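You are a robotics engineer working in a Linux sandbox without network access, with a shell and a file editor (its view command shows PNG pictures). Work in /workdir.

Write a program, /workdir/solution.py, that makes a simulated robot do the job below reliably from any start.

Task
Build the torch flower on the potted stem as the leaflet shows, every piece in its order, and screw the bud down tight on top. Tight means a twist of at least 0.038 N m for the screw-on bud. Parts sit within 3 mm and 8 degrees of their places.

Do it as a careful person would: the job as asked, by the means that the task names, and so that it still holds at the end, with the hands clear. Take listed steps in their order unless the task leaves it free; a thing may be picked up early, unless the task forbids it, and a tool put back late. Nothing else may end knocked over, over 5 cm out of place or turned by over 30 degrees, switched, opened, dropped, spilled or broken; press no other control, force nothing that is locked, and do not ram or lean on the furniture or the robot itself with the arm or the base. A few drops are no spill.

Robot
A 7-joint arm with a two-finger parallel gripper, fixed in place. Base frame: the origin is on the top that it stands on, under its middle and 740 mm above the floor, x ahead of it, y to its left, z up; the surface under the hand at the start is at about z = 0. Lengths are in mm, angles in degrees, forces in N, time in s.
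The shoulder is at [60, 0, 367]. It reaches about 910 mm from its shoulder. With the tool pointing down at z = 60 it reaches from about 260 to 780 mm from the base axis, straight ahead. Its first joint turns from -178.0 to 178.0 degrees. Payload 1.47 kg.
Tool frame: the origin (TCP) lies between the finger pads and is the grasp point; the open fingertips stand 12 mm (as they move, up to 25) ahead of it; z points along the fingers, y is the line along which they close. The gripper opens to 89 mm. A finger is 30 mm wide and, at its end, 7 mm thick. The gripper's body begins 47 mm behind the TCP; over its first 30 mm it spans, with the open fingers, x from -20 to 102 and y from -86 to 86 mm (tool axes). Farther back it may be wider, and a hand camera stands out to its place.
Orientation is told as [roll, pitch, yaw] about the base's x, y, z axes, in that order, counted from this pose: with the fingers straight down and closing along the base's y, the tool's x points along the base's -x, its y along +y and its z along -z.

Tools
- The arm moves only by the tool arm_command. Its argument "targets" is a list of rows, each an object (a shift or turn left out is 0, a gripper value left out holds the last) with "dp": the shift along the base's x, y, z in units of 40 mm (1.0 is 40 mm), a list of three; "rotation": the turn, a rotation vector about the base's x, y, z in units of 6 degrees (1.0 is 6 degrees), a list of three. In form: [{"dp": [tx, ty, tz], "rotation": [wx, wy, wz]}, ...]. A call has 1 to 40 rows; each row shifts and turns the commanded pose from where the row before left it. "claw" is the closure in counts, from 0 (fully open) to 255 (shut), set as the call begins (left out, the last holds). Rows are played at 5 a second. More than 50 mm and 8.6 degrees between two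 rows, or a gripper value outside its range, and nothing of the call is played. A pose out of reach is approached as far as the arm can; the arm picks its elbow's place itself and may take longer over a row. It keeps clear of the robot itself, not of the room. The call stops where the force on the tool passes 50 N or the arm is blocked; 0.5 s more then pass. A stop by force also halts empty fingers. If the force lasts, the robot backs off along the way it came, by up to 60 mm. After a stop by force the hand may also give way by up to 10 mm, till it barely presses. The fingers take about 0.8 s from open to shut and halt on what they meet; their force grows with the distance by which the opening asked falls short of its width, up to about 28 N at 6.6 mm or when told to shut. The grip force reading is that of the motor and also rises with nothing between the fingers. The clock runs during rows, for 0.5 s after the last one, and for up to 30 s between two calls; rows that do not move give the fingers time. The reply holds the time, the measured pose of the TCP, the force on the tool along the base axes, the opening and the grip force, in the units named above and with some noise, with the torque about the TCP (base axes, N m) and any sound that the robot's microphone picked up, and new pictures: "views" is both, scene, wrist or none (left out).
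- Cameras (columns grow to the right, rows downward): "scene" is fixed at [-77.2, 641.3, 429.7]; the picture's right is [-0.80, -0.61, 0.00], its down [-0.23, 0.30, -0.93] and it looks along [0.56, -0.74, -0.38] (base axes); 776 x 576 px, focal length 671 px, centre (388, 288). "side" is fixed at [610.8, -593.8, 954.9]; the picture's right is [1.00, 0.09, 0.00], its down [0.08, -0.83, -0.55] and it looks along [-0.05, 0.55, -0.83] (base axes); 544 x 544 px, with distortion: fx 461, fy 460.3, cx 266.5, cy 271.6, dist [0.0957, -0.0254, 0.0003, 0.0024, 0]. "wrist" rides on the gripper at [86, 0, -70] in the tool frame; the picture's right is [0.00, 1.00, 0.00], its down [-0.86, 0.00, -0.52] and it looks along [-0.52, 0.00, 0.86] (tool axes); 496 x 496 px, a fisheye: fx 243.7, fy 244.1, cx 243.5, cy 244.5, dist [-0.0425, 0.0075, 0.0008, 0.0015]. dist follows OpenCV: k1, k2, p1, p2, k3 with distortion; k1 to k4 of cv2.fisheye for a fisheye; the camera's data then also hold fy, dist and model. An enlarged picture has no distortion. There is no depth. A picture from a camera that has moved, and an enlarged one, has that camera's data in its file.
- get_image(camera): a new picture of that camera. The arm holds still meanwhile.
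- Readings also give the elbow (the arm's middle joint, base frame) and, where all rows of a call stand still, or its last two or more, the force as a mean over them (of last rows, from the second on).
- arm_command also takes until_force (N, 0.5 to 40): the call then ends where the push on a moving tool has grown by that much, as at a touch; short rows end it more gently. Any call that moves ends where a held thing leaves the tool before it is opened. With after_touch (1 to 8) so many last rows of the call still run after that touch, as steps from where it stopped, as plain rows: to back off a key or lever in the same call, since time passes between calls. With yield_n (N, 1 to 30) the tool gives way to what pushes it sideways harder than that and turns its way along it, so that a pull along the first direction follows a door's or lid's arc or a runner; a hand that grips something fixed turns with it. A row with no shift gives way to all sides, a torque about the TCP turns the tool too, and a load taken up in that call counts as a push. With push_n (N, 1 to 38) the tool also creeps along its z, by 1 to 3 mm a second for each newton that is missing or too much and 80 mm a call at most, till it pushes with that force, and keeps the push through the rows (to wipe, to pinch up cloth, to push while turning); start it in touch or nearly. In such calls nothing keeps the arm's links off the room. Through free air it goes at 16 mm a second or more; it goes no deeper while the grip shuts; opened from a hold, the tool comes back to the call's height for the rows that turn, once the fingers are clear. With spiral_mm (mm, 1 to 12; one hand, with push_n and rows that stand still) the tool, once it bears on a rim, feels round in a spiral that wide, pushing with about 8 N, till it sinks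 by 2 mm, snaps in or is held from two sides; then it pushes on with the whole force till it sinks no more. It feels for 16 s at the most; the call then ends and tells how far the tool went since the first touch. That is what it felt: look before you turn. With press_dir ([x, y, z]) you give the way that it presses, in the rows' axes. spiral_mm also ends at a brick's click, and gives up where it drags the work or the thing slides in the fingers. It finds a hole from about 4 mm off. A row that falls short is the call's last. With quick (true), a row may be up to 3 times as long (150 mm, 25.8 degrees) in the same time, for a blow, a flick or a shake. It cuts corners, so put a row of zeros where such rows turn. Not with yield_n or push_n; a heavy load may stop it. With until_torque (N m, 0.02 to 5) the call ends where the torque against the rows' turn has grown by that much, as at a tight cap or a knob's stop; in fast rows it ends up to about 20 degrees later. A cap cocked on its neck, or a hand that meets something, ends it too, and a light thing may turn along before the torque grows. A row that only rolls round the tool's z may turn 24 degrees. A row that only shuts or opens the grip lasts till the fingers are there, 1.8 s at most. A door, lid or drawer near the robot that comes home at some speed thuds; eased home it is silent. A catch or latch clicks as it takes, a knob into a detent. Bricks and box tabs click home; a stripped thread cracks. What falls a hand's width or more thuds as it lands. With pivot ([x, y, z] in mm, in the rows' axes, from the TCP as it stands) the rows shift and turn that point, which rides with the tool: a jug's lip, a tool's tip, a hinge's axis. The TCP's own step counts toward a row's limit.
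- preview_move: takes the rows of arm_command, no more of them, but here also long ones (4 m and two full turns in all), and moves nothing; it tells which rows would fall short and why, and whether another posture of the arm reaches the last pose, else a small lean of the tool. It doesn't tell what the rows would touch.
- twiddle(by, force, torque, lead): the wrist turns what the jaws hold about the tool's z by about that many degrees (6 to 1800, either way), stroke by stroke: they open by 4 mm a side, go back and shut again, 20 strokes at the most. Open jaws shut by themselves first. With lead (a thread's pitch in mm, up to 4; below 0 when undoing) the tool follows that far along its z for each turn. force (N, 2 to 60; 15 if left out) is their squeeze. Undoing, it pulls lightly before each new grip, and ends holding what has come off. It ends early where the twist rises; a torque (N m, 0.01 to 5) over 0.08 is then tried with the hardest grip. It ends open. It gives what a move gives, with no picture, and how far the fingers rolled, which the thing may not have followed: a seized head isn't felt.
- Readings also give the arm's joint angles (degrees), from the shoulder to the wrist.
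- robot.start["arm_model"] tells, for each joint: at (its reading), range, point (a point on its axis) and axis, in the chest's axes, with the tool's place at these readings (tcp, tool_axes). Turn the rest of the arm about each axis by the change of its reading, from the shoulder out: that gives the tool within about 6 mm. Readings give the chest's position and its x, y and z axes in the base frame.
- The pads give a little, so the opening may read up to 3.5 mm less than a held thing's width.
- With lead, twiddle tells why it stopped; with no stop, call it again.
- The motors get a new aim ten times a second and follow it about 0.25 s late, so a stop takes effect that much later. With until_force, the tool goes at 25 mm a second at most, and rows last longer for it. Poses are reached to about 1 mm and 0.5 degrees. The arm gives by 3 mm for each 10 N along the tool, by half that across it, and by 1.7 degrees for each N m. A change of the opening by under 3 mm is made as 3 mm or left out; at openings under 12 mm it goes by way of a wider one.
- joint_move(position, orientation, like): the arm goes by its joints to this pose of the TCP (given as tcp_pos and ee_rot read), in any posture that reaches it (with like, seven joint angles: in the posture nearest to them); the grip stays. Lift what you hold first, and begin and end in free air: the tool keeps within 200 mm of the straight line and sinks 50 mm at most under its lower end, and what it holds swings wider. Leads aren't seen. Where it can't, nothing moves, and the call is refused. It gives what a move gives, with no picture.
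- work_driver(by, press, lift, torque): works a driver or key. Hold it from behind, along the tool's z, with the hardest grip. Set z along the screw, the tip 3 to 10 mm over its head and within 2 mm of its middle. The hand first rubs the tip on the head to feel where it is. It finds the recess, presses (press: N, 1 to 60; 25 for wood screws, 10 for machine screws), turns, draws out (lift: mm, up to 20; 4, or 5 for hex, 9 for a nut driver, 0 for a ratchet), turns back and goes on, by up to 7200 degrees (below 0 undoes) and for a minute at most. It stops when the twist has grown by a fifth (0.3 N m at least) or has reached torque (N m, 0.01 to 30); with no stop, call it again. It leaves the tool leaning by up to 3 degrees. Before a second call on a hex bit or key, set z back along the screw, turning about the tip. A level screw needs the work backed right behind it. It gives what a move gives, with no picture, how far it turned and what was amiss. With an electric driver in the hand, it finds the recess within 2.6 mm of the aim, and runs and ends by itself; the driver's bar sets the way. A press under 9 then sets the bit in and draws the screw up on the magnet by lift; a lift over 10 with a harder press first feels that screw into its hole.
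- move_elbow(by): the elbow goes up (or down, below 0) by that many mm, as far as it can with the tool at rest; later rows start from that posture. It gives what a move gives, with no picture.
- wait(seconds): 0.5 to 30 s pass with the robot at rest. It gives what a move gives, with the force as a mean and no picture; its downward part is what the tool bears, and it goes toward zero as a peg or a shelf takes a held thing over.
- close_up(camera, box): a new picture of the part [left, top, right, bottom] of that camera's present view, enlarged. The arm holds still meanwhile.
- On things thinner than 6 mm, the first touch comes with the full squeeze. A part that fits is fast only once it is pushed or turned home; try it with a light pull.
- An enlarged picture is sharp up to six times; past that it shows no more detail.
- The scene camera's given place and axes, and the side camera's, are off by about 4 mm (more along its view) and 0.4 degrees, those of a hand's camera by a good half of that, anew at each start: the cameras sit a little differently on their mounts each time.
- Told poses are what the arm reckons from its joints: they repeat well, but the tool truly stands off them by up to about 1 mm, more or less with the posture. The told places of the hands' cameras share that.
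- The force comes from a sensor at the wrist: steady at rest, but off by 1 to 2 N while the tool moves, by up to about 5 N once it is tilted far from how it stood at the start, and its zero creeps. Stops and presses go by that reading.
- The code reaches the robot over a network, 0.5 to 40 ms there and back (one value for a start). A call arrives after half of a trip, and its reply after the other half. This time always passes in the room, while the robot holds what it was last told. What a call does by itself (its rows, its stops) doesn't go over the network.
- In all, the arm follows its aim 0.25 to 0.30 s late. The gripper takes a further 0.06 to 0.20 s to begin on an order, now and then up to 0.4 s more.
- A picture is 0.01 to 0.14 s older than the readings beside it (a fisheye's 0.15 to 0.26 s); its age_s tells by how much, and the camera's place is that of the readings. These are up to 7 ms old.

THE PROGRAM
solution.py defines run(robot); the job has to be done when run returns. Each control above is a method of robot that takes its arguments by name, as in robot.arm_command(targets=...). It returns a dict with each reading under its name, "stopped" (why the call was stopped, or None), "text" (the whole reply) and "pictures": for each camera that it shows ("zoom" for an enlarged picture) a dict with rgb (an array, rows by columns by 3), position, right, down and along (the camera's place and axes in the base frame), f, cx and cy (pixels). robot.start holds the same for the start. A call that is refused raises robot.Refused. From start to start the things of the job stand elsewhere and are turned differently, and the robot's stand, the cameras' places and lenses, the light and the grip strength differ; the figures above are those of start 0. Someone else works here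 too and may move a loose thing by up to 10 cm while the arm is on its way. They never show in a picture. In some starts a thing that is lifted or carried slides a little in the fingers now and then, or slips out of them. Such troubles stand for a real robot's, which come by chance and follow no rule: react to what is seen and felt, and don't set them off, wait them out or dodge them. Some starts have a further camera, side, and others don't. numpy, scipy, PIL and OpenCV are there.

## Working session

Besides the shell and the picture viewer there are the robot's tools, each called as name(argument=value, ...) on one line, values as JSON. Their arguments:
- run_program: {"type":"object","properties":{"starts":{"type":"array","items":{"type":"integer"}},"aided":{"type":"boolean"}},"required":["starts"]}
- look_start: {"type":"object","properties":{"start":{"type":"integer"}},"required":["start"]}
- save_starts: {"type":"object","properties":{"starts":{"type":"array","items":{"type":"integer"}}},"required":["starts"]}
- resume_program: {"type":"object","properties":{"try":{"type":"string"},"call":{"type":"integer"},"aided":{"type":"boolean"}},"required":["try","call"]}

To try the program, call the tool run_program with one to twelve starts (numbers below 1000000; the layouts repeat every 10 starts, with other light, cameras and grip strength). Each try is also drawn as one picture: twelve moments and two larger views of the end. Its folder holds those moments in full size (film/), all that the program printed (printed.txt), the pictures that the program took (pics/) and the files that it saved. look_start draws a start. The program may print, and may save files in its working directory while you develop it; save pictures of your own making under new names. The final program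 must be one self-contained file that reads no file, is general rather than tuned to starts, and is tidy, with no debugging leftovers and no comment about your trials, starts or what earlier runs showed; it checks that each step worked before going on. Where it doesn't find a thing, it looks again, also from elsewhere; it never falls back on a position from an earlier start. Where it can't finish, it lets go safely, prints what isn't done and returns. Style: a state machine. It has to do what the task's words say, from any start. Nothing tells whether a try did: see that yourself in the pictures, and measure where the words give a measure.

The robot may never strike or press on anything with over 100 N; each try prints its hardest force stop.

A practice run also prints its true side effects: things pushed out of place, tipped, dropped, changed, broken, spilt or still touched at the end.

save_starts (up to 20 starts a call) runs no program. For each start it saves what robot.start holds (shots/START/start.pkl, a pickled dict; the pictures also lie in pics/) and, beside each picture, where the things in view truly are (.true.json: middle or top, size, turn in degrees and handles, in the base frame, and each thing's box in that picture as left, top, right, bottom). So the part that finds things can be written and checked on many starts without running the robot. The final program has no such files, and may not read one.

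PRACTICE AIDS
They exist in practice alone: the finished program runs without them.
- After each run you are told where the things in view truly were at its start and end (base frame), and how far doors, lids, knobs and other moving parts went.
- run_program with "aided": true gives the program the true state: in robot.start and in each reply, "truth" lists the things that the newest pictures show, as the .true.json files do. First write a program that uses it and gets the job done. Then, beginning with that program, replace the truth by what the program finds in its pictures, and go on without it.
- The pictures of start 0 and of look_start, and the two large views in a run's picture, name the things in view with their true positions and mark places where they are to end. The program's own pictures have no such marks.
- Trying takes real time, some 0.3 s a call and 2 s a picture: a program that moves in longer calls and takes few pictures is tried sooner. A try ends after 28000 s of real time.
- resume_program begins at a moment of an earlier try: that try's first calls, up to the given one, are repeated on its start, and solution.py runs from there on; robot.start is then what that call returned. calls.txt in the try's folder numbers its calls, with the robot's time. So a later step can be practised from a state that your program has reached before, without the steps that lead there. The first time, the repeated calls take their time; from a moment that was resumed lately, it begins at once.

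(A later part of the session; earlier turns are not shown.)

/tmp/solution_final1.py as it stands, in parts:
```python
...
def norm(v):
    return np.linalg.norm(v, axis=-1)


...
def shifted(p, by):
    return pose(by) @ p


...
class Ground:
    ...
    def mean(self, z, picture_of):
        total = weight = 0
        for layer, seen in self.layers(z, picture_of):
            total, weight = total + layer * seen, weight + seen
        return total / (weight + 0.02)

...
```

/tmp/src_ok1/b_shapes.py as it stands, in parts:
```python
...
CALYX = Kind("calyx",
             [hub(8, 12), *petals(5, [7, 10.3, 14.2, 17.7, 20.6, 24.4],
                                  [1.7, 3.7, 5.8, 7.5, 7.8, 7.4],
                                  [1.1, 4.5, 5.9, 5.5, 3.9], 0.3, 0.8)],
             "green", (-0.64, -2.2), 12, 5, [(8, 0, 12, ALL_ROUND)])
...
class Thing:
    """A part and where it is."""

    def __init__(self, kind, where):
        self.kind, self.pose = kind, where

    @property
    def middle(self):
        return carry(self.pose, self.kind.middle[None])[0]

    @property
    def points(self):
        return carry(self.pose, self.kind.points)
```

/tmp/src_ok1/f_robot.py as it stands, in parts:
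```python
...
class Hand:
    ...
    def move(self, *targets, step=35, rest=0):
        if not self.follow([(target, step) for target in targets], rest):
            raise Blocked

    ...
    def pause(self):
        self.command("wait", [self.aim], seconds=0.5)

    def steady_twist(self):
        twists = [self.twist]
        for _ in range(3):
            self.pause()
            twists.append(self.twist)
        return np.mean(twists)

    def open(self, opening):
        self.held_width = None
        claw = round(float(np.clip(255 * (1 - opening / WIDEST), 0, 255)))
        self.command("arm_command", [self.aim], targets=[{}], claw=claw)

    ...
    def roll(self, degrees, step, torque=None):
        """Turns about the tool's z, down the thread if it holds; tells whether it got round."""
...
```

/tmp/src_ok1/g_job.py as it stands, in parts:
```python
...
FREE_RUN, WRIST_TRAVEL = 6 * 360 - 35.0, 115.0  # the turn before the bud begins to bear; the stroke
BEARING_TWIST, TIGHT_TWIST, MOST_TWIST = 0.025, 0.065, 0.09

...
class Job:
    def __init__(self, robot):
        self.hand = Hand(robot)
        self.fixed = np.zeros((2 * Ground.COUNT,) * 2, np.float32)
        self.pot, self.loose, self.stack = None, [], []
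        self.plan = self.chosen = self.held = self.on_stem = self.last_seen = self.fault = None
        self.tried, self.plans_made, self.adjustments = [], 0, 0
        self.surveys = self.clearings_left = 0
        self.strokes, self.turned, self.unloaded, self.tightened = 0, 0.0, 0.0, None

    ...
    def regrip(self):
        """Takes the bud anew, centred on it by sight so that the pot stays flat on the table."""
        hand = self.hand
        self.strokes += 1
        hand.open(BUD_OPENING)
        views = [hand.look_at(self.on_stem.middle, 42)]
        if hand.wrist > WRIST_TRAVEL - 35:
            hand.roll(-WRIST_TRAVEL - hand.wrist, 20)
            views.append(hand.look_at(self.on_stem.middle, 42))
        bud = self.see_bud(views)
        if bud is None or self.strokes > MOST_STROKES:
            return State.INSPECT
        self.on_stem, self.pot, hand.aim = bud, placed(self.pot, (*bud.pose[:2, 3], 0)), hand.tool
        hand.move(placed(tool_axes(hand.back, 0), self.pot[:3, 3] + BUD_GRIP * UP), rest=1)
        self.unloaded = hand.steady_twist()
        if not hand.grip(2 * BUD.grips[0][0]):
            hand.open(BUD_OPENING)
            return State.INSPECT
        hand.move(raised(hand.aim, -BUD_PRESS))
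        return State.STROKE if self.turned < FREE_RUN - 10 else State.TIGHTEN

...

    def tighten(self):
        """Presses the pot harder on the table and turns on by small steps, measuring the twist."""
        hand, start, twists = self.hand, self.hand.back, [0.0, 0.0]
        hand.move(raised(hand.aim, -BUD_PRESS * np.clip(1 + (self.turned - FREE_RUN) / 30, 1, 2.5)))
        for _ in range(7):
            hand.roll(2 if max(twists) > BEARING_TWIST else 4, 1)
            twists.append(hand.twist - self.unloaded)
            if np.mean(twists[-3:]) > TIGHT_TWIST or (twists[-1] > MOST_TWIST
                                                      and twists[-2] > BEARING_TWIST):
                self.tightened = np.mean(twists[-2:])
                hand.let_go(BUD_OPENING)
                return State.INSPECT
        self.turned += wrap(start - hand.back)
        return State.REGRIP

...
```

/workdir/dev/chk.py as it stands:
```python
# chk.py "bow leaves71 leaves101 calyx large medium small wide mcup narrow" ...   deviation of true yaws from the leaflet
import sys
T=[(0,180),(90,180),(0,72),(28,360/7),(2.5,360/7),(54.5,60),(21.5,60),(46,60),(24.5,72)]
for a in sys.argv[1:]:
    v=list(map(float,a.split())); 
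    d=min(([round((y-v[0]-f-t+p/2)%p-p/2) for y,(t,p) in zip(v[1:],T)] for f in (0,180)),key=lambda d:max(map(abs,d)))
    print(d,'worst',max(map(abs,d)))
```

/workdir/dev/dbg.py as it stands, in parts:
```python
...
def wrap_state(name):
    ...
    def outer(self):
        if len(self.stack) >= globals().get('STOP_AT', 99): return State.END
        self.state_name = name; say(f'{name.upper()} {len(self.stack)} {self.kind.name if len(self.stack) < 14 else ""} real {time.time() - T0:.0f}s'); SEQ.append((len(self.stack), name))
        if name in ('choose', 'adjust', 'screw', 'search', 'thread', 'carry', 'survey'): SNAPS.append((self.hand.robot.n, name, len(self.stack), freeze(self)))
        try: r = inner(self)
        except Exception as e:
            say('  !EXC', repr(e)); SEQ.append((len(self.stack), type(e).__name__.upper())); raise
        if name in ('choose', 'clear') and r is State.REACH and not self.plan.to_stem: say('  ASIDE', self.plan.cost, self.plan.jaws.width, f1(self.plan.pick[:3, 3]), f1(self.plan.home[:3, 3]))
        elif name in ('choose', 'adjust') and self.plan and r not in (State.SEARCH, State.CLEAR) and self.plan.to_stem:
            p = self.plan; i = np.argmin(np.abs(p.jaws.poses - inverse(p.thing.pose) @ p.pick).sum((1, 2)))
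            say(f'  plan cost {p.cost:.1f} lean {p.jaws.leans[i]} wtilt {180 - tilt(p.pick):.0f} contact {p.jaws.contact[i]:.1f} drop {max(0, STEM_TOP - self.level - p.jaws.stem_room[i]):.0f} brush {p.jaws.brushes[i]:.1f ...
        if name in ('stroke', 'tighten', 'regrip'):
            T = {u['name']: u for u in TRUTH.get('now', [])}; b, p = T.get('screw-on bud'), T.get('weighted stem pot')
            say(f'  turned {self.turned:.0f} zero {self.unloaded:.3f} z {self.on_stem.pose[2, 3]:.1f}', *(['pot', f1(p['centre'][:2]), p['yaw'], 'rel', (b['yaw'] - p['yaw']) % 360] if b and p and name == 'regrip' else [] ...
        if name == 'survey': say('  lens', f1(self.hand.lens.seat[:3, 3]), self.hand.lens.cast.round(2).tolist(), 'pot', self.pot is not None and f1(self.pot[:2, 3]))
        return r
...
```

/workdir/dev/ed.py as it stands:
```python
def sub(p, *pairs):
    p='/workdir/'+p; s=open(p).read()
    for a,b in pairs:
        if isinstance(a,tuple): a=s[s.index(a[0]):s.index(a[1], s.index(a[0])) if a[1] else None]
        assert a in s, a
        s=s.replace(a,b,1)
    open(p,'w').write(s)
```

```bash
cd /workdir && for k in "calyx" "ribbon bow" "leaf pair" "large whorl"; do echo -n "$k: "; for f in runs/0*/log.txt; do awk '/^[A-Z_]+ [0-9]/{s=$1} s=="INSPECT"' $f | grep -E "fit#[0-9]+ $k 0\.(8|9)|fit#[0-9]+ $k 1\.0" | grep -o "yawerr.*" | tail -1; done | awk '{printf "%s ", $2}'; echo; done; grep -n "LEAFLET" -A8 src/b_shapes.py | head -30
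```

```text
calyx: 0.9 1.2 0.7 1.1 1.1 1.4 1.3 1.6 1.2 0.8 1.2 1.2 0.6 0.8 0.6 1.1 1.0 0.6 1.1 1.3 1.0 1.4 1.4 1.2 1.3 0.6 1.1 0.3 1.1 0.5 1.1 
ribbon bow: -0.5 -0.3 0.4 -0.5 -0.0 0.2 -0.2 0.6 0.3 0.1 0.1 180.0 -0.4 -0.2 0.3 0.1 179.7 0.3 -0.3 0.2 0.5 0.1 -0.1 -0.4 -0.3 -0.2 -0.0 0.3 -0.3 -0.3 -0.2 -0.4 
leaf pair: -0.4 -0.2 -0.4 -0.5 -0.3 0.2 -0.3 0.1 0.1 0.0 -0.1 0.0 0.0 0.2 -0.2 0.1 -0.1 0.2 -0.3 -0.4 0.4 0.4 0.1 -0.2 -0.1 0.1 0.3 0.4 0.1 0.5 -0.0 -0.3 -0.4 0.3 
large whorl: 0.4 0.2 -0.1 0.8 0.6 0.9 0.5 0.8 0.7 0.5 0.5 0.8 0.9 0.7 0.7 0.8 0.1 0.7 0.7 0.2 0.8 0.6 0.5 0.4 0.8 0.1 0.5 0.6 0.3 
191:LEAFLET = [(MOSS, 0), (BOW, 0), (LEAVES, 0), (SLEEVE, 0), (LEAVES, 90), (SLEEVE, 0), (CALYX, 0),
192-           (LARGE_WHORL, 28.6), (MEDIUM_WHORL, 3), (SMALL_WHORL, 55.5), (WIDE_CUP, 23.5),
193-           (MEDIUM_CUP, 48), (NARROW_CUP, 26), (BUD, 0)]
194-
195-
196-class Thing:
197-    """A part and where it is."""
198-
199-    def __init__(self, kind, where):
```

```bash
cd /workdir && cat dev/res.py; cat dev/mk.sh; cat > /tmp/e.py <<'EOF'
exec(open('/workdir/dev/ed.py').read())
sub('src/b_shapes.py',('(CALYX, 0),','(CALYX, 1),'))
sub('src/f_robot.py',
('''    @property
    def twist(self):
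        return self.reading["torque"][2]
''','''    @property
    def load(self):
        """The sideways force on the tool, and the twist about the vertical."""
        return np.r_[self.reading["force"][:2], self.reading["torque"][2]]
'''),
('''    def steady_twist(self):
        twists = [self.twist]
        for _ in range(3):
            self.pause()
            twists.append(self.twist)
        return np.mean(twists)
''','''    def steady_load(self):
        loads = [self.load]
        for _ in range(3):
            self.pause()
            loads.append(self.load)
        return np.mean(loads, axis=0)
'''))
sub('src/g_job.py',
('self.unloaded = hand.steady_twist()','self.unloaded = hand.steady_load()'),
('= 0, 0.0, 0.0, None','= 0, 0.0, np.zeros(3), None'),
('''        for _ in range(7):
            hand.roll(2 if max(twists) > BEARING_TWIST else 4, 1)
            twists.append(hand.twist - self.unloaded)
''','''        for _ in range(7):
            self.stand_pot_flat()
            hand.roll(2 if max(twists) > BEARING_TWIST else 4, 1)
            twists.append((hand.load - self.unloaded)[2])
'''),
('''    def tighten(self):
''','''    def stand_pot_flat(self):
        """Gives way to the bud's sideways push: a pot that is tipped would roll on its rim."""
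        for _ in range(4):
            push = (self.hand.load - self.unloaded) * (1, 1, 0)
            if norm(push) < 0.6:
                break
            self.hand.move(shifted(self.hand.aim, GIVE * push), rest=1)

    def tighten(self):
'''),
('BEARING_TWIST, TIGHT_TWIST','GIVE = 0.25  # mm for each newton\nBEARING_TWIST, TIGHT_TWIST'))
EOF
python /tmp/e.py; sed -i 's/zero {self.unloaded:.3f}/zero {np.round(self.unloaded, 3).tolist()}/' dev/dbg.py; python dev/res.py 050_start119 screw 13
```

```text
# usage: res.py run state nstack [occurrence] [stop_at] [extra files...]  -> builds solution.py that resumes there
import sys,glob,pickle,base64,os
d=sorted(glob.glob(f'/workdir/runs/{sys.argv[1]}*'))[-1]
S=[s for s in pickle.load(open(d+'/snaps.pkl','rb')) if s[1]==sys.argv[2] and s[2]==int(sys.argv[3])]
s=S[int(sys.argv[4]) if len(sys.argv)>4 else 0]
open('/workdir/dev/_res.py','w').write(f"RESUME = ({s[0]}, {s[1]!r}, {base64.b64encode(s[3])!r})\nSTOP_AT = {sys.argv[5] if len(sys.argv)>5 else 99}\n")
os.system('bash /workdir/dev/mk.sh /workdir/dev/dbg.py /workdir/dev/_res.py '+' '.join(sys.argv[6:]))
print('try',os.path.basename(d),'call',s[0],len(S),'occurrences',len(s[3]))
#!/bin/bash
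cat /workdir/src/[a-z]_*.py "$@" > /workdir/solution.py
try 050_start119 call 597 1 occurrences 42435
```

resume_program(try="050_start119", call=597)

```text
start 119: the program ran to its end; ended at 1041 s after 172 calls; force stops 0; side effects: none; picture: runs/054_start119/film.png
truly, at the start (base frame, mm): weighted stem pot middle [341.0, -368.0, 118.0], turned 123.0 degrees; moss disc middle [684.0, -199.0, 23.0], turned 165.0 degrees; ribbon bow middle [419.0, -375.0, 6.0], turned -96.0 degrees; leaf pair middle [611.0, -391.0, 26.0], turned 165.0 degrees; stem sleeve middle [567.0, -428.0, 6.0], turned 165.0 degrees; leaf pair middle [590.0, -312.0, 26.0], turned -7.0 degrees; stem sleeve middle [518.0, -379.0, 26.0], turned -111.0 degrees; calyx middle [518.0, -117.0, 24.0], turned 148.0 degrees; large whorl middle [-26.0, -418.0, 26.0], turned 180.0 degrees; medium whorl middle [114.0, -423.0, 26.0], turned 180.0 degrees; small whorl middle [-35.0, -285.0, 29.0], turned 180.0 degrees; wide petal cup middle [61.0, -273.0, 35.0], turned -1.0 degrees; medium petal cup middle [140.0, -245.0, 35.0], turned -180.0 degrees; narrow petal cup middle [94.0, -158.0, 17.0], turned 146.0 degrees; screw-on bud middle [523.0, -229.0, 30.0], turned -35.0 degrees; greenery board middle [600.0, -280.0, 13.0], turned 165.0 degrees
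truly, at the end (base frame, mm): weighted stem pot middle [342.0, -369.0, 118.0], turned 122.0 degrees; moss disc middle [342.0, -368.0, 46.0], turned 12.0 degrees; ribbon bow middle [339.0, -367.0, 57.0], turned -119.0 degrees; leaf pair middle [342.0, -369.0, 101.0], turned 3.0 degrees; stem sleeve middle [342.0, -369.0, 114.0], turned 174.0 degrees; leaf pair middle [343.0, -369.0, 71.0], turned -85.0 degrees; stem sleeve middle [342.0, -369.0, 85.0], turned 50.0 degrees; calyx middle [341.0, -371.0, 128.0], turned -123.0 degrees; large whorl middle [339.0, -369.0, 142.0], turned 171.0 degrees; medium whorl middle [345.0, -369.0, 157.0], turned -7.0 degrees; small whorl middle [342.0, -368.0, 176.0], turned -90.0 degrees; wide petal cup middle [-35.0, -264.0, 35.0], turned -2.0 degrees; medium petal cup middle [342.0, -369.0, 197.0], turned -40.0 degrees; narrow petal cup middle [432.0, -245.0, 17.0], turned -104.0 degrees; screw-on bud middle [342.0, -369.0, 254.0], turned -8.0 degrees; whorl board middle [45.0, -335.0, 13.0], turned -180.0 degrees
The flower is built; the bud was tightened with 0.105 N m.
13:screw T T inspect done finish
```

```bash
cd /workdir && cat > dev/tl.sh <<'EOF'
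for r in "$@"; do echo $r; awk '/^[A-Z_]+ [0-9]/{s=$1; if(s=="TIGHTEN")print "\nT"} s=="TIGHTEN"' runs/$r*/log.txt | grep -E "^T$|turned|   c[0-9]" | sed -E "s/.*'targets': ([0-9]+).* \[([^]]*)\] F \[([^]]*)\] T (\S+) w.*/\1[\3]\4/; s/, /,/g" | tr '\n' ' ' | sed 's/ T /\nT /g'| cut -c1-900; echo; done
EOF
bash dev/tl.sh 054_start119
```

```text
054_start119
T 1[-0.2,-0.3,5.5]0.01 4[-1.1,1.2,6.8]0.01 2[-0.3,0.4,5.8]0.01 2[-0.2,0.5,5.7]0.01 2[-0.1,0.4,5.9]0.0 2[-0.1,0.6,5.9]0.02 4[0.6,-0.6,5.6]0.02 2[0.6,-1.0,5.7]0.02 2[0.8,-1.0,5.7]0.01 2[0.8,-0.8,5.7]0.03 2[1.0,-0.7,5.3]0.02 4[0.3,-0.2,5.5]-0.01 4[0.1,-0.1,5.8]0.04 2[0.2,-0.7,5.5]0.0 2[0.3,-0.4,6.1]0.04 2[0.3,-0.9,5.6]0.05   turned 2147 zero [0.15,-0.2,0.002] z 226.4
T 1[-1.0,0.5,6.5]0.02 2[-1.2,0.5,8.0]0.06 2[-1.0,0.5,7.8]0.04 2[-0.9,0.4,8.0]0.06 2[1.3,0.0,7.3]0.05 4[0.5,0.3,7.6]0.04 2[0.4,-1.7,6.8]0.04 2[0.4,-1.7,7.0]0.06 2[-0.8,-0.7,7.7]0.03 2[0.1,1.0,7.9]0.01 2[0.0,0.7,7.6]0.07 2[0.3,1.0,7.6]0.05 2[0.3,-1.2,6.7]0.04 2[0.4,-1.3,6.9]0.05 2[-0.5,-0.4,5.7]-0.02 2[-0.2,-0.5,5.8]0.07 2[-0.7,-0.7,6.2]0.15 1[-0.2,-0.4,0.7]0.0 4[0.0,-0.3,0.3]0.01   turned 2147 zero [0.175,-0.45,0.005] z 226.1 
```

```bash
cd /workdir && bash dev/mk.sh dev/dbg.py
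```

```text
(no output)
```

run_program(starts=[144,149,141,147])

```text
start 144: the program ran to its end; ended at 1209 s after 880 calls; force stops 0; side effects: none; picture: runs/055_start144/film.png
truly, at the start (base frame, mm): weighted stem pot middle [393.0, 348.0, 118.0], turned 89.0 degrees; moss disc middle [46.0, 238.0, 23.0], turned 0.0 degrees; ribbon bow middle [209.0, 182.0, 15.0], turned 61.0 degrees; leaf pair middle [129.0, 497.0, 11.0], turned -147.0 degrees; stem sleeve middle [256.0, 472.0, 8.0], turned 85.0 degrees; leaf pair middle [-30.0, 438.0, 11.0], turned 108.0 degrees; stem sleeve middle [210.0, 316.0, 26.0], turned -58.0 degrees; calyx middle [128.0, 308.0, 24.0], turned 0.0 degrees; large whorl middle [726.0, 418.0, 26.0], turned 0.0 degrees; medium whorl middle [536.0, 424.0, 26.0], turned 91.0 degrees; small whorl middle [735.0, 285.0, 29.0], turned 0.0 degrees; wide petal cup middle [642.0, 319.0, 35.0], turned -179.0 degrees; medium petal cup middle [582.0, 240.0, 35.0], turned 25.0 degrees; narrow petal cup middle [670.0, 166.0, 17.0], turned 175.0 degrees; screw-on bud middle [253.0, 284.0, 13.0], turned 51.0 degrees; greenery board middle [105.0, 338.0, 13.0], turned 0.0 degrees
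truly, at the end (base frame, mm): weighted stem pot middle [393.0, 350.0, 118.0], turned 89.0 degrees; moss disc middle [394.0, 350.0, 46.0], turned -95.0 degrees; ribbon bow middle [392.0, 350.0, 57.0], turned 108.0 degrees; leaf pair middle [394.0, 350.0, 71.0], turned -72.0 degrees; stem sleeve middle [394.0, 351.0, 85.0], turned 47.0 degrees; leaf pair middle [393.0, 351.0, 101.0], turned 17.0 degrees; stem sleeve middle [393.0, 350.0, 114.0], turned -19.0 degrees; calyx middle [393.0, 348.0, 128.0], turned -109.0 degrees; large whorl middle [395.0, 347.0, 142.0], turned -69.0 degrees; medium whorl middle [393.0, 352.0, 157.0], turned 110.0 degrees; small whorl middle [394.0, 350.0, 176.0], turned 43.0 degrees; wide petal cup middle [394.0, 350.0, 196.0], turned 69.0 degrees; medium petal cup middle [394.0, 350.0, 212.0], turned -88.0 degrees; narrow petal cup middle [393.0, 351.0, 227.0], turned 131.0 degrees; screw-on bud middle [393.0, 350.0, 254.0], turned 161.0 degrees; whorl board middle [655.0, 335.0, 13.0], turned 0.0 degrees
The flower is built; the bud was tightened with 0.100 N m.
0:survey +; 12:+ adjust release inspect; 13:choose reach search choose reach pick set_down search + screw T T inspect done finish

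start 149: the program ran to its end; ended at 1067 s after 769 calls; force stops 0; side effects: none; picture: runs/055_start149/film.png
truly, at the start (base frame, mm): weighted stem pot middle [341.0, -368.0, 118.0], turned 123.0 degrees; moss disc middle [684.0, -199.0, 23.0], turned 165.0 degrees; ribbon bow middle [419.0, -375.0, 6.0], turned -96.0 degrees; leaf pair middle [611.0, -391.0, 26.0], turned 165.0 degrees; stem sleeve middle [567.0, -428.0, 6.0], turned 165.0 degrees; leaf pair middle [590.0, -312.0, 26.0], turned -7.0 degrees; stem sleeve middle [518.0, -379.0, 26.0], turned -111.0 degrees; calyx middle [518.0, -117.0, 24.0], turned 148.0 degrees; large whorl middle [-26.0, -418.0, 26.0], turned 180.0 degrees; medium whorl middle [114.0, -423.0, 26.0], turned 180.0 degrees; small whorl middle [-35.0, -285.0, 29.0], turned 180.0 degrees; wide petal cup middle [61.0, -273.0, 35.0], turned -1.0 degrees; medium petal cup middle [140.0, -245.0, 35.0], turned -180.0 degrees; narrow petal cup middle [94.0, -158.0, 17.0], turned 146.0 degrees; screw-on bud middle [523.0, -229.0, 30.0], turned -35.0 degrees; whorl board middle [45.0, -335.0, 13.0], turned -180.0 degrees
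truly, at the end (base frame, mm): weighted stem pot middle [342.0, -368.0, 118.0], turned 120.0 degrees; moss disc middle [342.0, -368.0, 46.0], turned 12.0 degrees; ribbon bow middle [339.0, -368.0, 57.0], turned -84.0 degrees; leaf pair middle [341.0, -368.0, 101.0], turned 3.0 degrees; stem sleeve middle [342.0, -367.0, 114.0], turned 179.0 degrees; leaf pair middle [342.0, -368.0, 71.0], turned -84.0 degrees; stem sleeve middle [342.0, -368.0, 85.0], turned 126.0 degrees; calyx middle [340.0, -370.0, 128.0], turned -123.0 degrees; large whorl middle [338.0, -368.0, 142.0], turned 174.0 degrees; medium whorl middle [344.0, -368.0, 157.0], turned -5.0 degrees; small whorl middle [342.0, -367.0, 176.0], turned -90.0 degrees; wide petal cup middle [342.0, -367.0, 196.0], turned 177.0 degrees; medium petal cup middle [342.0, -367.0, 212.0], turned -160.0 degrees; narrow petal cup middle [340.0, -368.0, 227.0], turned -170.0 degrees; screw-on bud middle [342.0, -368.0, 254.0], turned 2.0 degrees; whorl board middle [45.0, -335.0, 13.0], turned -180.0 degrees
The flower is built; the bud was tightened with 0.098 N m.
0:survey +; 13:+ screw tighten T T inspect done finish

start 141: the program ran to its end; ended at 1092 s after 793 calls; force stops 0; side effects: none; picture: runs/055_start141/film.png
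truly, at the start (base frame, mm): weighted stem pot middle [445.0, -64.0, 118.0], turned -27.0 degrees; moss disc middle [165.0, 133.0, 23.0], turned -45.0 degrees; ribbon bow middle [304.0, 283.0, 24.0], turned -95.0 degrees; leaf pair middle [245.0, -24.0, 11.0], turned -36.0 degrees; stem sleeve middle [382.0, 78.0, 6.0], turned -135.0 degrees; leaf pair middle [277.0, 218.0, 26.0], turned -45.0 degrees; stem sleeve middle [439.0, 195.0, 26.0], turned -95.0 degrees; calyx middle [272.0, 124.0, 24.0], turned -45.0 degrees; large whorl middle [809.0, -218.0, 26.0], turned -45.0 degrees; medium whorl middle [713.0, -115.0, 26.0], turned -45.0 degrees; small whorl middle [721.0, -318.0, 29.0], turned -45.0 degrees; wide petal cup middle [645.0, -262.0, 35.0], turned -154.0 degrees; medium petal cup middle [569.0, -223.0, 35.0], turned -45.0 degrees; narrow petal cup middle [593.0, -372.0, 17.0], turned -119.0 degrees; screw-on bud middle [467.0, 142.0, 14.0], turned -22.0 degrees; greenery board middle [278.0, 161.0, 13.0], turned -45.0 degrees
truly, at the end (base frame, mm): weighted stem pot middle [446.0, -64.0, 118.0], turned -29.0 degrees; moss disc middle [447.0, -65.0, 46.0], turned -60.0 degrees; ribbon bow middle [446.0, -67.0, 57.0], turned 173.0 degrees; leaf pair middle [446.0, -64.0, 101.0], turned -97.0 degrees; stem sleeve middle [447.0, -64.0, 114.0], turned -175.0 degrees; leaf pair middle [446.0, -63.0, 71.0], turned 174.0 degrees; stem sleeve middle [446.0, -64.0, 85.0], turned -134.0 degrees; calyx middle [445.0, -66.0, 128.0], turned -116.0 degrees; large whorl middle [448.0, -62.0, 142.0], turned 47.0 degrees; medium whorl middle [448.0, -61.0, 157.0], turned 73.0 degrees; small whorl middle [447.0, -64.0, 176.0], turned -72.0 degrees; wide petal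 cup middle [446.0, -64.0, 196.0], turned -166.0 degrees; medium petal cup middle [446.0, -64.0, 212.0], turned 97.0 degrees; narrow petal cup middle [447.0, -63.0, 227.0], turned 51.0 degrees; screw-on bud middle [446.0, -64.0, 254.0], turned -82.0 degrees; greenery board middle [278.0, 161.0, 13.0], turned -45.0 degrees
The flower is built; the bud was tightened with 0.115 N m.
0:survey +; 13:+ screw T T T inspect done finish

start 147: the program ran to its end; ended at 1164 s after 848 calls; force stops 0; side effects: none; picture: runs/055_start147/film.png
truly, at the start (base frame, mm): weighted stem pot middle [502.0, -104.0, 118.0], turned -128.0 degrees; moss disc middle [191.0, 83.0, 23.0], turned -29.0 degrees; ribbon bow middle [332.0, 288.0, 10.0], turned -29.0 degrees; leaf pair middle [309.0, 252.0, 26.0], turned -29.0 degrees; stem sleeve middle [198.0, 175.0, 26.0], turned -3.0 degrees; leaf pair middle [277.0, 195.0, 26.0], turned -29.0 degrees; stem sleeve middle [180.0, 206.0, 8.0], turned 131.0 degrees; calyx middle [339.0, -5.0, 24.0], turned 128.0 degrees; large whorl middle [804.0, -223.0, 26.0], turned -44.0 degrees; medium whorl middle [706.0, -123.0, 26.0], turned -44.0 degrees; small whorl middle [697.0, -378.0, 29.0], turned 32.0 degrees; wide petal cup middle [597.0, -166.0, 35.0], turned -40.0 degrees; medium petal cup middle [534.0, -262.0, 35.0], turned 171.0 degrees; narrow petal cup middle [593.0, -406.0, 17.0], turned -44.0 degrees; screw-on bud middle [455.0, 99.0, 12.0], turned -146.0 degrees; whorl board middle [695.0, -234.0, 13.0], turned -44.0 degrees
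truly, at the end (base frame, mm): weighted stem pot middle [505.0, -105.0, 118.0], turned -137.0 degrees; moss disc middle [504.0, -105.0, 46.0], turned -90.0 degrees; ribbon bow middle [504.0, -107.0, 57.0], turned 151.0 degrees; leaf pair middle [505.0, -105.0, 71.0], turned -29.0 degrees; stem sleeve middle [505.0, -105.0, 85.0], turned 64.0 degrees; leaf pair middle [505.0, -106.0, 101.0], turned 64.0 degrees; stem sleeve middle [504.0, -105.0, 114.0], turned 105.0 degrees; calyx middle [503.0, -106.0, 128.0], turned -138.0 degrees; large whorl middle [502.0, -106.0, 142.0], turned -180.0 degrees; medium whorl middle [507.0, -105.0, 157.0], turned -2.0 degrees; small whorl middle [504.0, -106.0, 176.0], turned -94.0 degrees; wide petal cup middle [504.0, -106.0, 196.0], turned -8.0 degrees; medium petal cup middle [504.0, -105.0, 212.0], turned -164.0 degrees; narrow petal cup middle [505.0, -105.0, 227.0], turned 29.0 degrees; screw-on bud middle [505.0, -105.0, 254.0], turned -64.0 degrees; whorl board middle [695.0, -234.0, 13.0], turned -44.0 degrees
The flower is built; the bud was tightened with 0.103 N m.
0:survey +; 6:+ adjust release inspect; 13:+ screw T T inspect done finish
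```

```bash
cd /workdir && python dev/chk.py "108 -72 17 -109 -69 110 43 69 -88 131" "-84 -84 3 -123 174 -5 -90 177 -160 -170" "173 174 -97 -116 47 73 -72 -166 97 51" "151 -29 64 -138 -180 -2 -94 -8 -164 29"; bash dev/tl.sh 055_start144 055_start149 055_start141 055_start147 | sed -E 's/,[0-9.]+\]/]/g' | cut -c1-520
```

```text
[0, -1, -1, 1, 0, 0, 0, -2, -2] worst 2
[0, -3, -3, -1, -1, 0, 0, -2, -2] worst 3
[1, 0, -1, 0, 0, 0, 0, -2, -2] worst 2
[0, 3, -1, 1, -1, 0, 0, -1, -2] worst 3
055_start144
T 1[-1.7,-1.1]-0.03 2[-1.5,-1.0]-0.03 2[-0.9,0.2]-0.04 2[-0.8,0.1]-0.04 2[-0.8,0.1]-0.04 4[-0.8,-0.9]-0.03 2[-0.5,0.6]-0.04 4[-0.8,-0.3]-0.03 2[-0.9,0.0]-0.05 2[-0.9,-0.2]-0.04 2[0.6,1.4]-0.04 2[-0.4,1.4]-0.04 4[-1.0,-0.6]-0.02 2[-0.4,0.9]-0.05 2[-0.7,0.9]-0.06 2[0.7,0.1]-0.04 2[0.8,-0.1]-0.06 4[0.7,-0.1]-0.02 2[-0.7,-0.4]-0.07 2[-0.8,-0.5]-0.05 2[0.8,1.3]-0.04 2[-0.4,0.0]-0.05 4[0.1,-0.1]-0.02 4[-0.3,-0.8]0.02 2[0.3,1.0]-0.05 2[0.2,1.1]-0.05 2[0.3,1.1]-0.08 2[0.2,-0.1]-0.08 2[0.0,-0.5]0.0   turned 2151 zero [-0.2,
T 1[-2.0,-1.3]-0.04 2[-1.9,-1.2]-0.03 2[-1.2,0.0]-0.07 2[-1.3,0.0]-0.07 2[-1.3,0.0]-0.07 4[-0.2,0.8]0.0 2[-0.4,-0.8]0.0 2[-0.4,0.7]-0.08 2[-0.2,0.5]-0.04 2[-0.6,-0.9]-0.05 2[-0.9,-1.1]0.02 2[-0.6,0.5]0.01 2[-0.5,0.6]-0.01 2[-0.8,-0.7]-0.03 2[-1.0,-1.1]0.0 2[-1.2,-1.2]-0.01 2[-0.8,0.7]-0.03 2[-0.6,0.7]-0.04 2[-0.7,-0.9]-0.03 2[-1.2,-1.2]0.0 2[-0.6,0.7]-0.02 2[-0.7,-0.2]-0.01 2[-1.2,-1.1]0.01 2[-0.6,0.7]-0.03 2[-0.7,0.8]-0.04 2[-0.9,-0.7]-0.04 2[-0.9,-0.7]-0.04 2[-0.9,-0.8]0.06 2[0.4,0.9]-0.02 2[-0.7,-0.3]-0.04 2[-0.

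055_start149
T 1[-0.3,0.0]0.0 4[-0.5,0.4]0.0 2[-0.5,0.3]0.0 2[-0.5,0.3]-0.01 2[0.3,-1.7]-0.01 2[0.2,-1.1]-0.01 4[-0.3,-0.5]0.0 4[-0.2,0.0]0.0 4[-0.1,0.0]0.0 4[-0.1,-0.3]0.0 4[-0.1,0.1]0.0 4[0.1,-0.2]0.0   turned 1779 zero [0.075,-0.4,-0.01] z 227.2
T 1[-1.3,1.2]-0.01 2[-1.1,1.1]-0.01 2[-0.9,0.7]-0.01 2[0.6,0.2]-0.01 2[-0.4,-0.5]-0.01 4[-1.0,-0.1]0.0 2[0.3,-1.5]-0.01 2[0.3,-1.1]-0.02 2[0.0,-1.0]-0.02 4[0.9,-0.4]0.0 2[-0.5,-0.5]0.0 4[-0.7,-0.4]0.01 2[-0.6,-0.5]0.01 2[-0.7,-0.6]0.02 2[-0.8,-0.7]0.03 2[-0.9,-0.6]0.03 2[0.7,-0.7]0.01 2[0.4,-0.8]0.0 2[0.7,-0.7]0.0 2[0.7,-0.7]0.03   turned 2145 zero [-0.15,-0.45,-0.02] z 225.8
T 1[-1.6,0.8]0.03 2[-2.0,0.3]0.03 2[-1.7,0.4]0.03 2[-0.1,0.0]0.04 2[-0.3,0.1]0.03 4[0.5,-0.8]0.04 2[0.4,-0.7]0.01 2[-1.2,-0.3]0.02 2[-1.1,-0.3]0.01 2[0.5,-1.2]-0.03 2[-0.7,-0.8]0.04 2[-0.2,-0.4]0.05 2[-0.1,-1.0]0.04 2[-0.6,0.4]0.12 1[-0.1,-0.3,-0.1]-0.02 4[-0.2,-0.4,-0.1]-0.02   turned 2145 zero [-0.225,-0.65,-0.018] z 225.6 

055_start141
T 1[-1.9,0.2]0.02 2[-0.9,-0.5]0.01 2[-1.1,-0.6]0.01 2[-1.2,-0.5]0.01 2[-1.2,0.7]0.01 4[-0.9,1.0]0.03 2[0.2,-0.3]0.02 2[0.4,-0.2]0.03 2[-0.5,0.9]0.02 2[0.0,-0.3]0.01 4[0.4,-0.5]0.01 2[-0.7,0.7]0.01 2[-0.6,0.6]0.02 2[0.2,-0.6]0.02 2[0.2,-0.5]0.01 4[-0.6,0.4]0.01 2[1.2,0.2]0.03 2[0.2,0.1]0.01 4[0.1,-1.0]0.03 2[-0.6,0.1]0.03 2[0.8,1.1]0.04 2[0.9,0.9]0.04 2[0.7,-0.6]0.02 4[-0.9,-0.1]0.04 2[-0.8,-0.2]0.05 2[0.5,0.5]-0.01 4[-0.3,0.8]0.05 2[1.3,0.3]0.02 2[0.0,0.6]0.02 2[0.2,-0.7]0.02   turned 2151 zero [0.025,0.275] z 225.
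T 1[-1.5,2.0]0.05 2[-1.4,2.0]0.03 2[-1.3,1.4]-0.01 2[-1.5,1.4]-0.01 2[-0.7,0.7]0.03 4[-0.5,0.2]0.05 2[-0.3,0.3]0.04 2[-0.5,0.1]0.06 2[-0.3,0.3]0.07 2[-0.1,0.1]0.04 2[-0.3,0.0]0.08 2[-0.7,-0.2]0.08   turned 2167 zero [-0.15,0.225] z 225.9
T 1[-1.8,1.3]-0.01 2[-1.7,1.5]0.06 2[-1.6,1.2]0.04 2[-1.2,0.8]0.0 2[-1.2,0.8]-0.01 4[-0.8,0.9]0.14 2[-0.4,1.0]0.08 2[0.4,-0.5]0.09 2[0.4,-0.6]0.08 2[-0.4,0.6]0.06 2[0.2,1.0]0.12 1[0.0,0.3]0.02 4[-0.2,0.3]0.02   turned 2167 zero [-0.1,0.125] z 225.8 

055_start147
T 1[-0.6,0.8]0.02 2[-0.5,0.9]0.02 2[-0.4,0.9]0.02 2[2.2,0.8]0.02 2[2.2,1.0]0.02 4[-0.4,0.9]0.02 2[1.7,0.6]0.01 2[1.7,0.7]0.02 2[0.3,0.9]0.02 4[-0.4,1.0]0.03 2[2.2,0.6]0.02 2[0.6,0.9]0.02 4[-0.6,0.6]0.03 2[1.6,0.7]0.02 2[-0.5,1.0]0.02 2[-0.2,1.0]0.02 2[1.7,0.6]0.02 4[1.7,1.0]0.0 2[1.8,1.0]0.04 2[0.0,1.1]0.04 2[0.1,1.0]0.04 2[1.9,0.2]0.03 4[1.4,0.1]0.04 2[0.4,0.4]0.04 2[1.8,0.4]0.0 2[0.2,0.8]0.02 2[-0.7,1.0]0.05   turned 2149 zero [0.75,0.8] z 225.8
T 1[-1.1,1.3]0.05 2[-0.5,1.3]0.05 2[-0.6,1.3]0.07 2[-0.5,1.4]0.05 2[-0.3,1.2]0.02 4[-0.1,0.5]0.08 2[-0.1,0.5]0.06 2[0.0,0.5]0.05 2[1.5,1.1]-0.01 2[1.4,0.9]0.02 2[0.7,1.0]0.08 2[1.1,0.9]0.05 2[0.6,1.1]0.07 2[1.6,0.4]0.07 2[1.2,0.6]0.0 2[1.1,0.4]0.01 2[1.2,0.6]0.05 2[1.2,0.3]0.06 2[0.6,0.6]0.17 1[0.9,0.6]0.01 4[0.5,0.6]0.0   turned 2149 zero [0.675,0.975] z 225.4 
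```

```bash
cd /workdir && cat > /tmp/e.py <<'EOF'
exec(open('/workdir/dev/ed.py').read())
sub('src/g_job.py',
('''        for _ in range(4):
            push = (self.hand.load - self.unloaded) * (1, 1, 0)
            if norm(push) < 0.6:
''','''        for _ in range(3):
            push = (self.hand.load - self.unloaded) * (1, 1, 0)
            if norm(push) < TIPPING_FORCE:
'''),
('GIVE = 0.25  # mm for each newton\n','TIPPING_FORCE, GIVE = 0.8, 0.25  # sideways on the bud; how far the hand gives for each newton\n'))
EOF
python /tmp/e.py; bash dev/mk.sh; python -m pyflakes solution.py 2>&1 | head; awk 'length>100' solution.py | wc -l; grep -n "\.twist\b\|steady_twist" solution.py; python -c "import ast;ast.parse(open('solution.py').read())"; md5sum solution.py; cp solution.py /tmp/solution_final2.py; rm -rf /tmp/src_ok2; cp -r src /tmp/src_ok2; diff /tmp/solution_final1.py solution.py; sed -n 1,40p solution.py
```

```text
python3.13: No module named pyflakes
0
e214bdf467a9ce23ea207de0d0c3fe0a  solution.py
310c310
< LEAFLET = [(MOSS, 0), (BOW, 0), (LEAVES, 0), (SLEEVE, 0), (LEAVES, 90), (SLEEVE, 0), (CALYX, 0),
---
> LEAFLET = [(MOSS, 0), (BOW, 0), (LEAVES, 0), (SLEEVE, 0), (LEAVES, 90), (SLEEVE, 0), (CALYX, 1),
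1479,1480c1479,1481
<     def twist(self):
<         return self.reading["torque"][2]
---
>     def load(self):
>         """The sideways force on the tool, and the twist about the vertical."""
>         return np.r_[self.reading["force"][:2], self.reading["torque"][2]]
1539,1540c1540,1541
<     def steady_twist(self):
<         twists = [self.twist]
---
>     def steady_load(self):
>         loads = [self.load]
1543,1544c1544,1545
<             twists.append(self.twist)
<         return np.mean(twists)
---
>             loads.append(self.load)
>         return np.mean(loads, axis=0)
1674a1676
> TIPPING_FORCE, GIVE = 0.8, 0.25  # sideways on the bud; how far the hand gives for each newton
1726c1728
<         self.strokes, self.turned, self.unloaded, self.tightened = 0, 0.0, 0.0, None
---
>         self.strokes, self.turned, self.unloaded, self.tightened = 0, 0.0, np.zeros(3), None
2247c2249
<         self.unloaded = hand.steady_twist()
---
>         self.unloaded = hand.steady_load()
2260a2263,2270
>     def stand_pot_flat(self):
>         """Gives way to the bud's sideways push: a pot that is tipped would roll on its rim."""
>         for _ in range(3):
>             push = (self.hand.load - self.unloaded) * (1, 1, 0)
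>             if norm(push) < TIPPING_FORCE:
>                 break
>             self.hand.move(shifted(self.hand.aim, GIVE * push), rest=1)
> 
2265a2276
>             self.stand_pot_flat()
2267c2278
<             twists.append(hand.twist - self.unloaded)
---
>             twists.append((hand.load - self.unloaded)[2])
"""Builds the torch flower on the potted stem and screws the bud down on top.

The hand camera finds the pot and the parts by fitting their shapes to its pictures.  Each piece
is gripped, measured in the hand, felt onto the stem and checked there before the next is taken.
The job itself is the state machine at the end of the file.
"""

import contextlib
import copy
import dataclasses
import enum
import functools
import itertools
import math

import cv2
import numpy as np
from scipy.interpolate import CubicSpline
from scipy.linalg import block_diag
from scipy.spatial.transform import Rotation

# ---------------------------------------------------------------------------------------------
# Geometry.  A pose is a 4 x 4 matrix; most helpers also take stacks of them.
# ---------------------------------------------------------------------------------------------

EY, UP = np.eye(3)[1:]
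FINGERS_DOWN = np.diag([-1.0, 1.0, -1.0])


def norm(v):
    return np.linalg.norm(v, axis=-1)


def unit(v):
    v = np.asarray(v, float)
    return v / (norm(v)[..., None] + 1e-12)


def rotation(vector):
    """Rotation matrices for rotation vectors in radians."""
```

run_program(starts=[150,151,152,153])

```text
start 150: the program ran to its end; ended at 1115 s after 782 calls; force stops 0; side effects: none; picture: runs/056_start150/film.png
truly, at the start (base frame, mm): weighted stem pot middle [515.0, -67.0, 118.0], turned -132.0 degrees; moss disc middle [239.0, 92.0, 23.0], turned -37.0 degrees; ribbon bow middle [278.0, 160.0, 24.0], turned -37.0 degrees; leaf pair middle [425.0, 272.0, 17.0], turned -98.0 degrees; stem sleeve middle [413.0, 87.0, 26.0], turned -160.0 degrees; leaf pair middle [358.0, 188.0, 27.0], turned -40.0 degrees; stem sleeve middle [266.0, 298.0, 8.0], turned 90.0 degrees; calyx middle [334.0, 300.0, 24.0], turned 139.0 degrees; large whorl middle [815.0, -237.0, 26.0], turned -46.0 degrees; medium whorl middle [722.0, -132.0, 26.0], turned -46.0 degrees; small whorl middle [726.0, -336.0, 29.0], turned -46.0 degrees; wide petal cup middle [667.0, -239.0, 35.0], turned -46.0 degrees; medium petal cup middle [576.0, -237.0, 35.0], turned -46.0 degrees; narrow petal cup middle [551.0, -329.0, 17.0], turned -73.0 degrees; screw-on bud middle [451.0, 24.0, 12.0], turned -36.0 degrees; greenery board middle [347.0, 136.0, 13.0], turned -37.0 degrees
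truly, at the end (base frame, mm): weighted stem pot middle [515.0, -68.0, 118.0], turned -136.0 degrees; moss disc middle [515.0, -67.0, 46.0], turned -14.0 degrees; ribbon bow middle [514.0, -66.0, 57.0], turned 45.0 degrees; leaf pair middle [515.0, -67.0, 71.0], turned -136.0 degrees; stem sleeve middle [514.0, -68.0, 85.0], turned 47.0 degrees; leaf pair middle [515.0, -68.0, 101.0], turned 137.0 degrees; stem sleeve middle [515.0, -67.0, 114.0], turned -94.0 degrees; calyx middle [517.0, -68.0, 128.0], turned -27.0 degrees; large whorl middle [511.0, -67.0, 142.0], turned 176.0 degrees; medium whorl middle [517.0, -68.0, 157.0], turned -3.0 degrees; small whorl middle [515.0, -68.0, 176.0], turned 159.0 degrees; wide petal cup middle [514.0, -68.0, 196.0], turned 7.0 degrees; medium petal cup middle [514.0, -68.0, 212.0], turned -30.0 degrees; narrow petal cup middle [516.0, -68.0, 227.0], turned -5.0 degrees; screw-on bud middle [515.0, -68.0, 254.0], turned 51.0 degrees; whorl board middle [706.0, -243.0, 13.0], turned -46.0 degrees
The flower is built; the bud was tightened with 0.105 N m.

start 151: the program ran to its end; ended at 1091 s after 779 calls; force stops 0; side effects: none; picture: runs/056_start151/film.png
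truly, at the start (base frame, mm): weighted stem pot middle [445.0, -64.0, 118.0], turned -27.0 degrees; moss disc middle [165.0, 133.0, 23.0], turned -45.0 degrees; ribbon bow middle [304.0, 283.0, 24.0], turned -95.0 degrees; leaf pair middle [245.0, -24.0, 11.0], turned -36.0 degrees; stem sleeve middle [382.0, 78.0, 6.0], turned -135.0 degrees; leaf pair middle [277.0, 218.0, 26.0], turned -45.0 degrees; stem sleeve middle [439.0, 195.0, 26.0], turned -95.0 degrees; calyx middle [272.0, 124.0, 24.0], turned -45.0 degrees; large whorl middle [809.0, -218.0, 26.0], turned -45.0 degrees; medium whorl middle [713.0, -115.0, 26.0], turned -45.0 degrees; small whorl middle [721.0, -318.0, 29.0], turned -45.0 degrees; wide petal cup middle [645.0, -262.0, 35.0], turned -154.0 degrees; medium petal cup middle [569.0, -223.0, 35.0], turned -45.0 degrees; narrow petal cup middle [593.0, -372.0, 17.0], turned -119.0 degrees; screw-on bud middle [467.0, 142.0, 14.0], turned -22.0 degrees; whorl board middle [700.0, -226.0, 13.0], turned -45.0 degrees
truly, at the end (base frame, mm): weighted stem pot middle [446.0, -65.0, 118.0], turned -31.0 degrees; moss disc middle [447.0, -65.0, 46.0], turned -61.0 degrees; ribbon bow middle [444.0, -66.0, 57.0], turned 96.0 degrees; leaf pair middle [447.0, -65.0, 101.0], turned 5.0 degrees; stem sleeve middle [447.0, -65.0, 114.0], turned 45.0 degrees; leaf pair middle [447.0, -65.0, 71.0], turned 98.0 degrees; stem sleeve middle [447.0, -65.0, 85.0], turned -146.0 degrees; calyx middle [445.0, -67.0, 128.0], turned -119.0 degrees; large whorl middle [443.0, -65.0, 142.0], turned 176.0 degrees; medium whorl middle [444.0, -65.0, 157.0], turned -158.0 degrees; small whorl middle [447.0, -65.0, 176.0], turned -29.0 degrees; wide petal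 cup middle [446.0, -64.0, 196.0], turned 58.0 degrees; medium petal cup middle [447.0, -64.0, 212.0], turned -36.0 degrees; narrow petal cup middle [447.0, -64.0, 227.0], turned 47.0 degrees; screw-on bud middle [446.0, -65.0, 254.0], turned 143.0 degrees; greenery board middle [278.0, 161.0, 13.0], turned -45.0 degrees
The flower is built; the bud was tightened with 0.117 N m.

start 152: the program ran to its end; ended at 1349 s after 1023 calls; force stops 0; side effects: none; picture: runs/056_start152/film.png
truly, at the start (base frame, mm): weighted stem pot middle [390.0, 282.0, 118.0], turned 106.0 degrees; moss disc middle [16.0, 234.0, 23.0], turned 3.0 degrees; ribbon bow middle [2.0, 311.0, 24.0], turned 3.0 degrees; leaf pair middle [47.0, 492.0, 11.0], turned 29.0 degrees; stem sleeve middle [139.0, 348.0, 26.0], turned -101.0 degrees; leaf pair middle [29.0, 375.0, 26.0], turned 3.0 degrees; stem sleeve middle [259.0, 481.0, 8.0], turned 97.0 degrees; calyx middle [95.0, 308.0, 24.0], turned 3.0 degrees; large whorl middle [726.0, 418.0, 26.0], turned 0.0 degrees; medium whorl middle [586.0, 423.0, 26.0], turned 0.0 degrees; small whorl middle [753.0, 257.0, 29.0], turned -88.0 degrees; wide petal cup middle [595.0, 317.0, 35.0], turned 81.0 degrees; medium petal cup middle [634.0, 235.0, 35.0], turned 144.0 degrees; narrow petal cup middle [597.0, 157.0, 17.0], turned -124.0 degrees; screw-on bud middle [215.0, 365.0, 12.0], turned 45.0 degrees; whorl board middle [655.0, 335.0, 13.0], turned 0.0 degrees
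truly, at the end (base frame, mm): weighted stem pot middle [390.0, 283.0, 118.0], turned 104.0 degrees; moss disc middle [391.0, 283.0, 46.0], turned -48.0 degrees; ribbon bow middle [388.0, 282.0, 57.0], turned 98.0 degrees; leaf pair middle [390.0, 283.0, 101.0], turned 10.0 degrees; stem sleeve middle [389.0, 283.0, 114.0], turned -119.0 degrees; leaf pair middle [390.0, 283.0, 71.0], turned 98.0 degrees; stem sleeve middle [389.0, 283.0, 85.0], turned 53.0 degrees; calyx middle [388.0, 281.0, 128.0], turned -119.0 degrees; large whorl middle [391.0, 280.0, 142.0], turned -79.0 degrees; medium whorl middle [391.0, 285.0, 157.0], turned 49.0 degrees; small whorl middle [390.0, 282.0, 176.0], turned -86.0 degrees; wide petal cup middle [390.0, 282.0, 196.0], turned -62.0 degrees; medium petal cup middle [389.0, 283.0, 212.0], turned -156.0 degrees; narrow petal cup middle [390.0, 282.0, 227.0], turned -96.0 degrees; screw-on bud middle [390.0, 283.0, 254.0], turned 54.0 degrees; whorl board middle [655.0, 335.0, 13.0], turned 0.0 degrees
The flower is built; the bud was tightened with 0.120 N m.

start 153: the program ran to its end; ended at 1219 s after 884 calls; force stops 0; side effects: none; picture: runs/056_start153/film.png
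truly, at the start (base frame, mm): weighted stem pot middle [276.0, -383.0, 118.0], turned -162.0 degrees; moss disc middle [226.0, -90.0, 23.0], turned -78.0 degrees; ribbon bow middle [259.0, -240.0, 24.0], turned 154.0 degrees; leaf pair middle [452.0, 20.0, 25.0], turned 51.0 degrees; stem sleeve middle [484.0, -233.0, 8.0], turned 33.0 degrees; leaf pair middle [414.0, -122.0, 26.0], turned 50.0 degrees; stem sleeve middle [347.0, -248.0, 26.0], turned 31.0 degrees; calyx middle [311.0, -157.0, 24.0], turned -78.0 degrees; large whorl middle [418.0, -726.0, 26.0], turned -90.0 degrees; medium whorl middle [423.0, -585.0, 26.0], turned -90.0 degrees; small whorl middle [263.0, -758.0, 29.0], turned -81.0 degrees; wide petal cup middle [320.0, -576.0, 35.0], turned 56.0 degrees; medium petal cup middle [241.0, -582.0, 35.0], turned -87.0 degrees; narrow petal cup middle [129.0, -694.0, 17.0], turned -135.0 degrees; screw-on bud middle [309.0, 23.0, 12.0], turned 123.0 degrees; greenery board middle [336.0, -129.0, 13.0], turned -78.0 degrees
truly, at the end (base frame, mm): weighted stem pot middle [275.0, -382.0, 118.0], turned -161.0 degrees; moss disc middle [274.0, -382.0, 46.0], turned 141.0 degrees; ribbon bow middle [273.0, -381.0, 57.0], turned 68.0 degrees; leaf pair middle [274.0, -382.0, 71.0], turned 68.0 degrees; stem sleeve middle [275.0, -381.0, 114.0], turned 97.0 degrees; leaf pair middle [275.0, -381.0, 101.0], turned -22.0 degrees; stem sleeve middle [274.0, -382.0, 85.0], turned -132.0 degrees; calyx middle [275.0, -384.0, 128.0], turned -77.0 degrees; large whorl middle [276.0, -380.0, 142.0], turned 44.0 degrees; medium whorl middle [277.0, -383.0, 157.0], turned -33.0 degrees; small whorl middle [275.0, -382.0, 176.0], turned 62.0 degrees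; wide petal cup middle [275.0, -382.0, 196.0], turned -152.0 degrees; medium petal cup middle [275.0, -382.0, 212.0], turned -126.0 degrees; narrow petal cup middle [275.0, -381.0, 227.0], turned 19.0 degrees; screw-on bud middle [275.0, -382.0, 254.0], turned 101.0 degrees; greenery board middle [336.0, -129.0, 13.0], turned -78.0 degrees
The flower is built; the bud was tightened with 0.130 N m.
```

```bash
cd /workdir && python dev/chk.py "45 -136 137 -27 176 -3 159 7 -30 -5" "96 98 5 -119 176 -158 -29 58 -36 47" "98 98 10 -119 -79 49 -86 -62 -156 -96" "68 68 -22 -77 44 -33 62 -152 -126 19"
```

```text
[-1, 2, 0, 0, 1, 0, 0, -1, -2] worst 2
[2, -1, 1, 1, 1, 0, 0, 2, -2] worst 2
[0, 2, -1, 1, 0, 2, -2, 0, -2] worst 2
[0, 0, -1, -1, -1, 0, -2, 0, -2] worst 2
```

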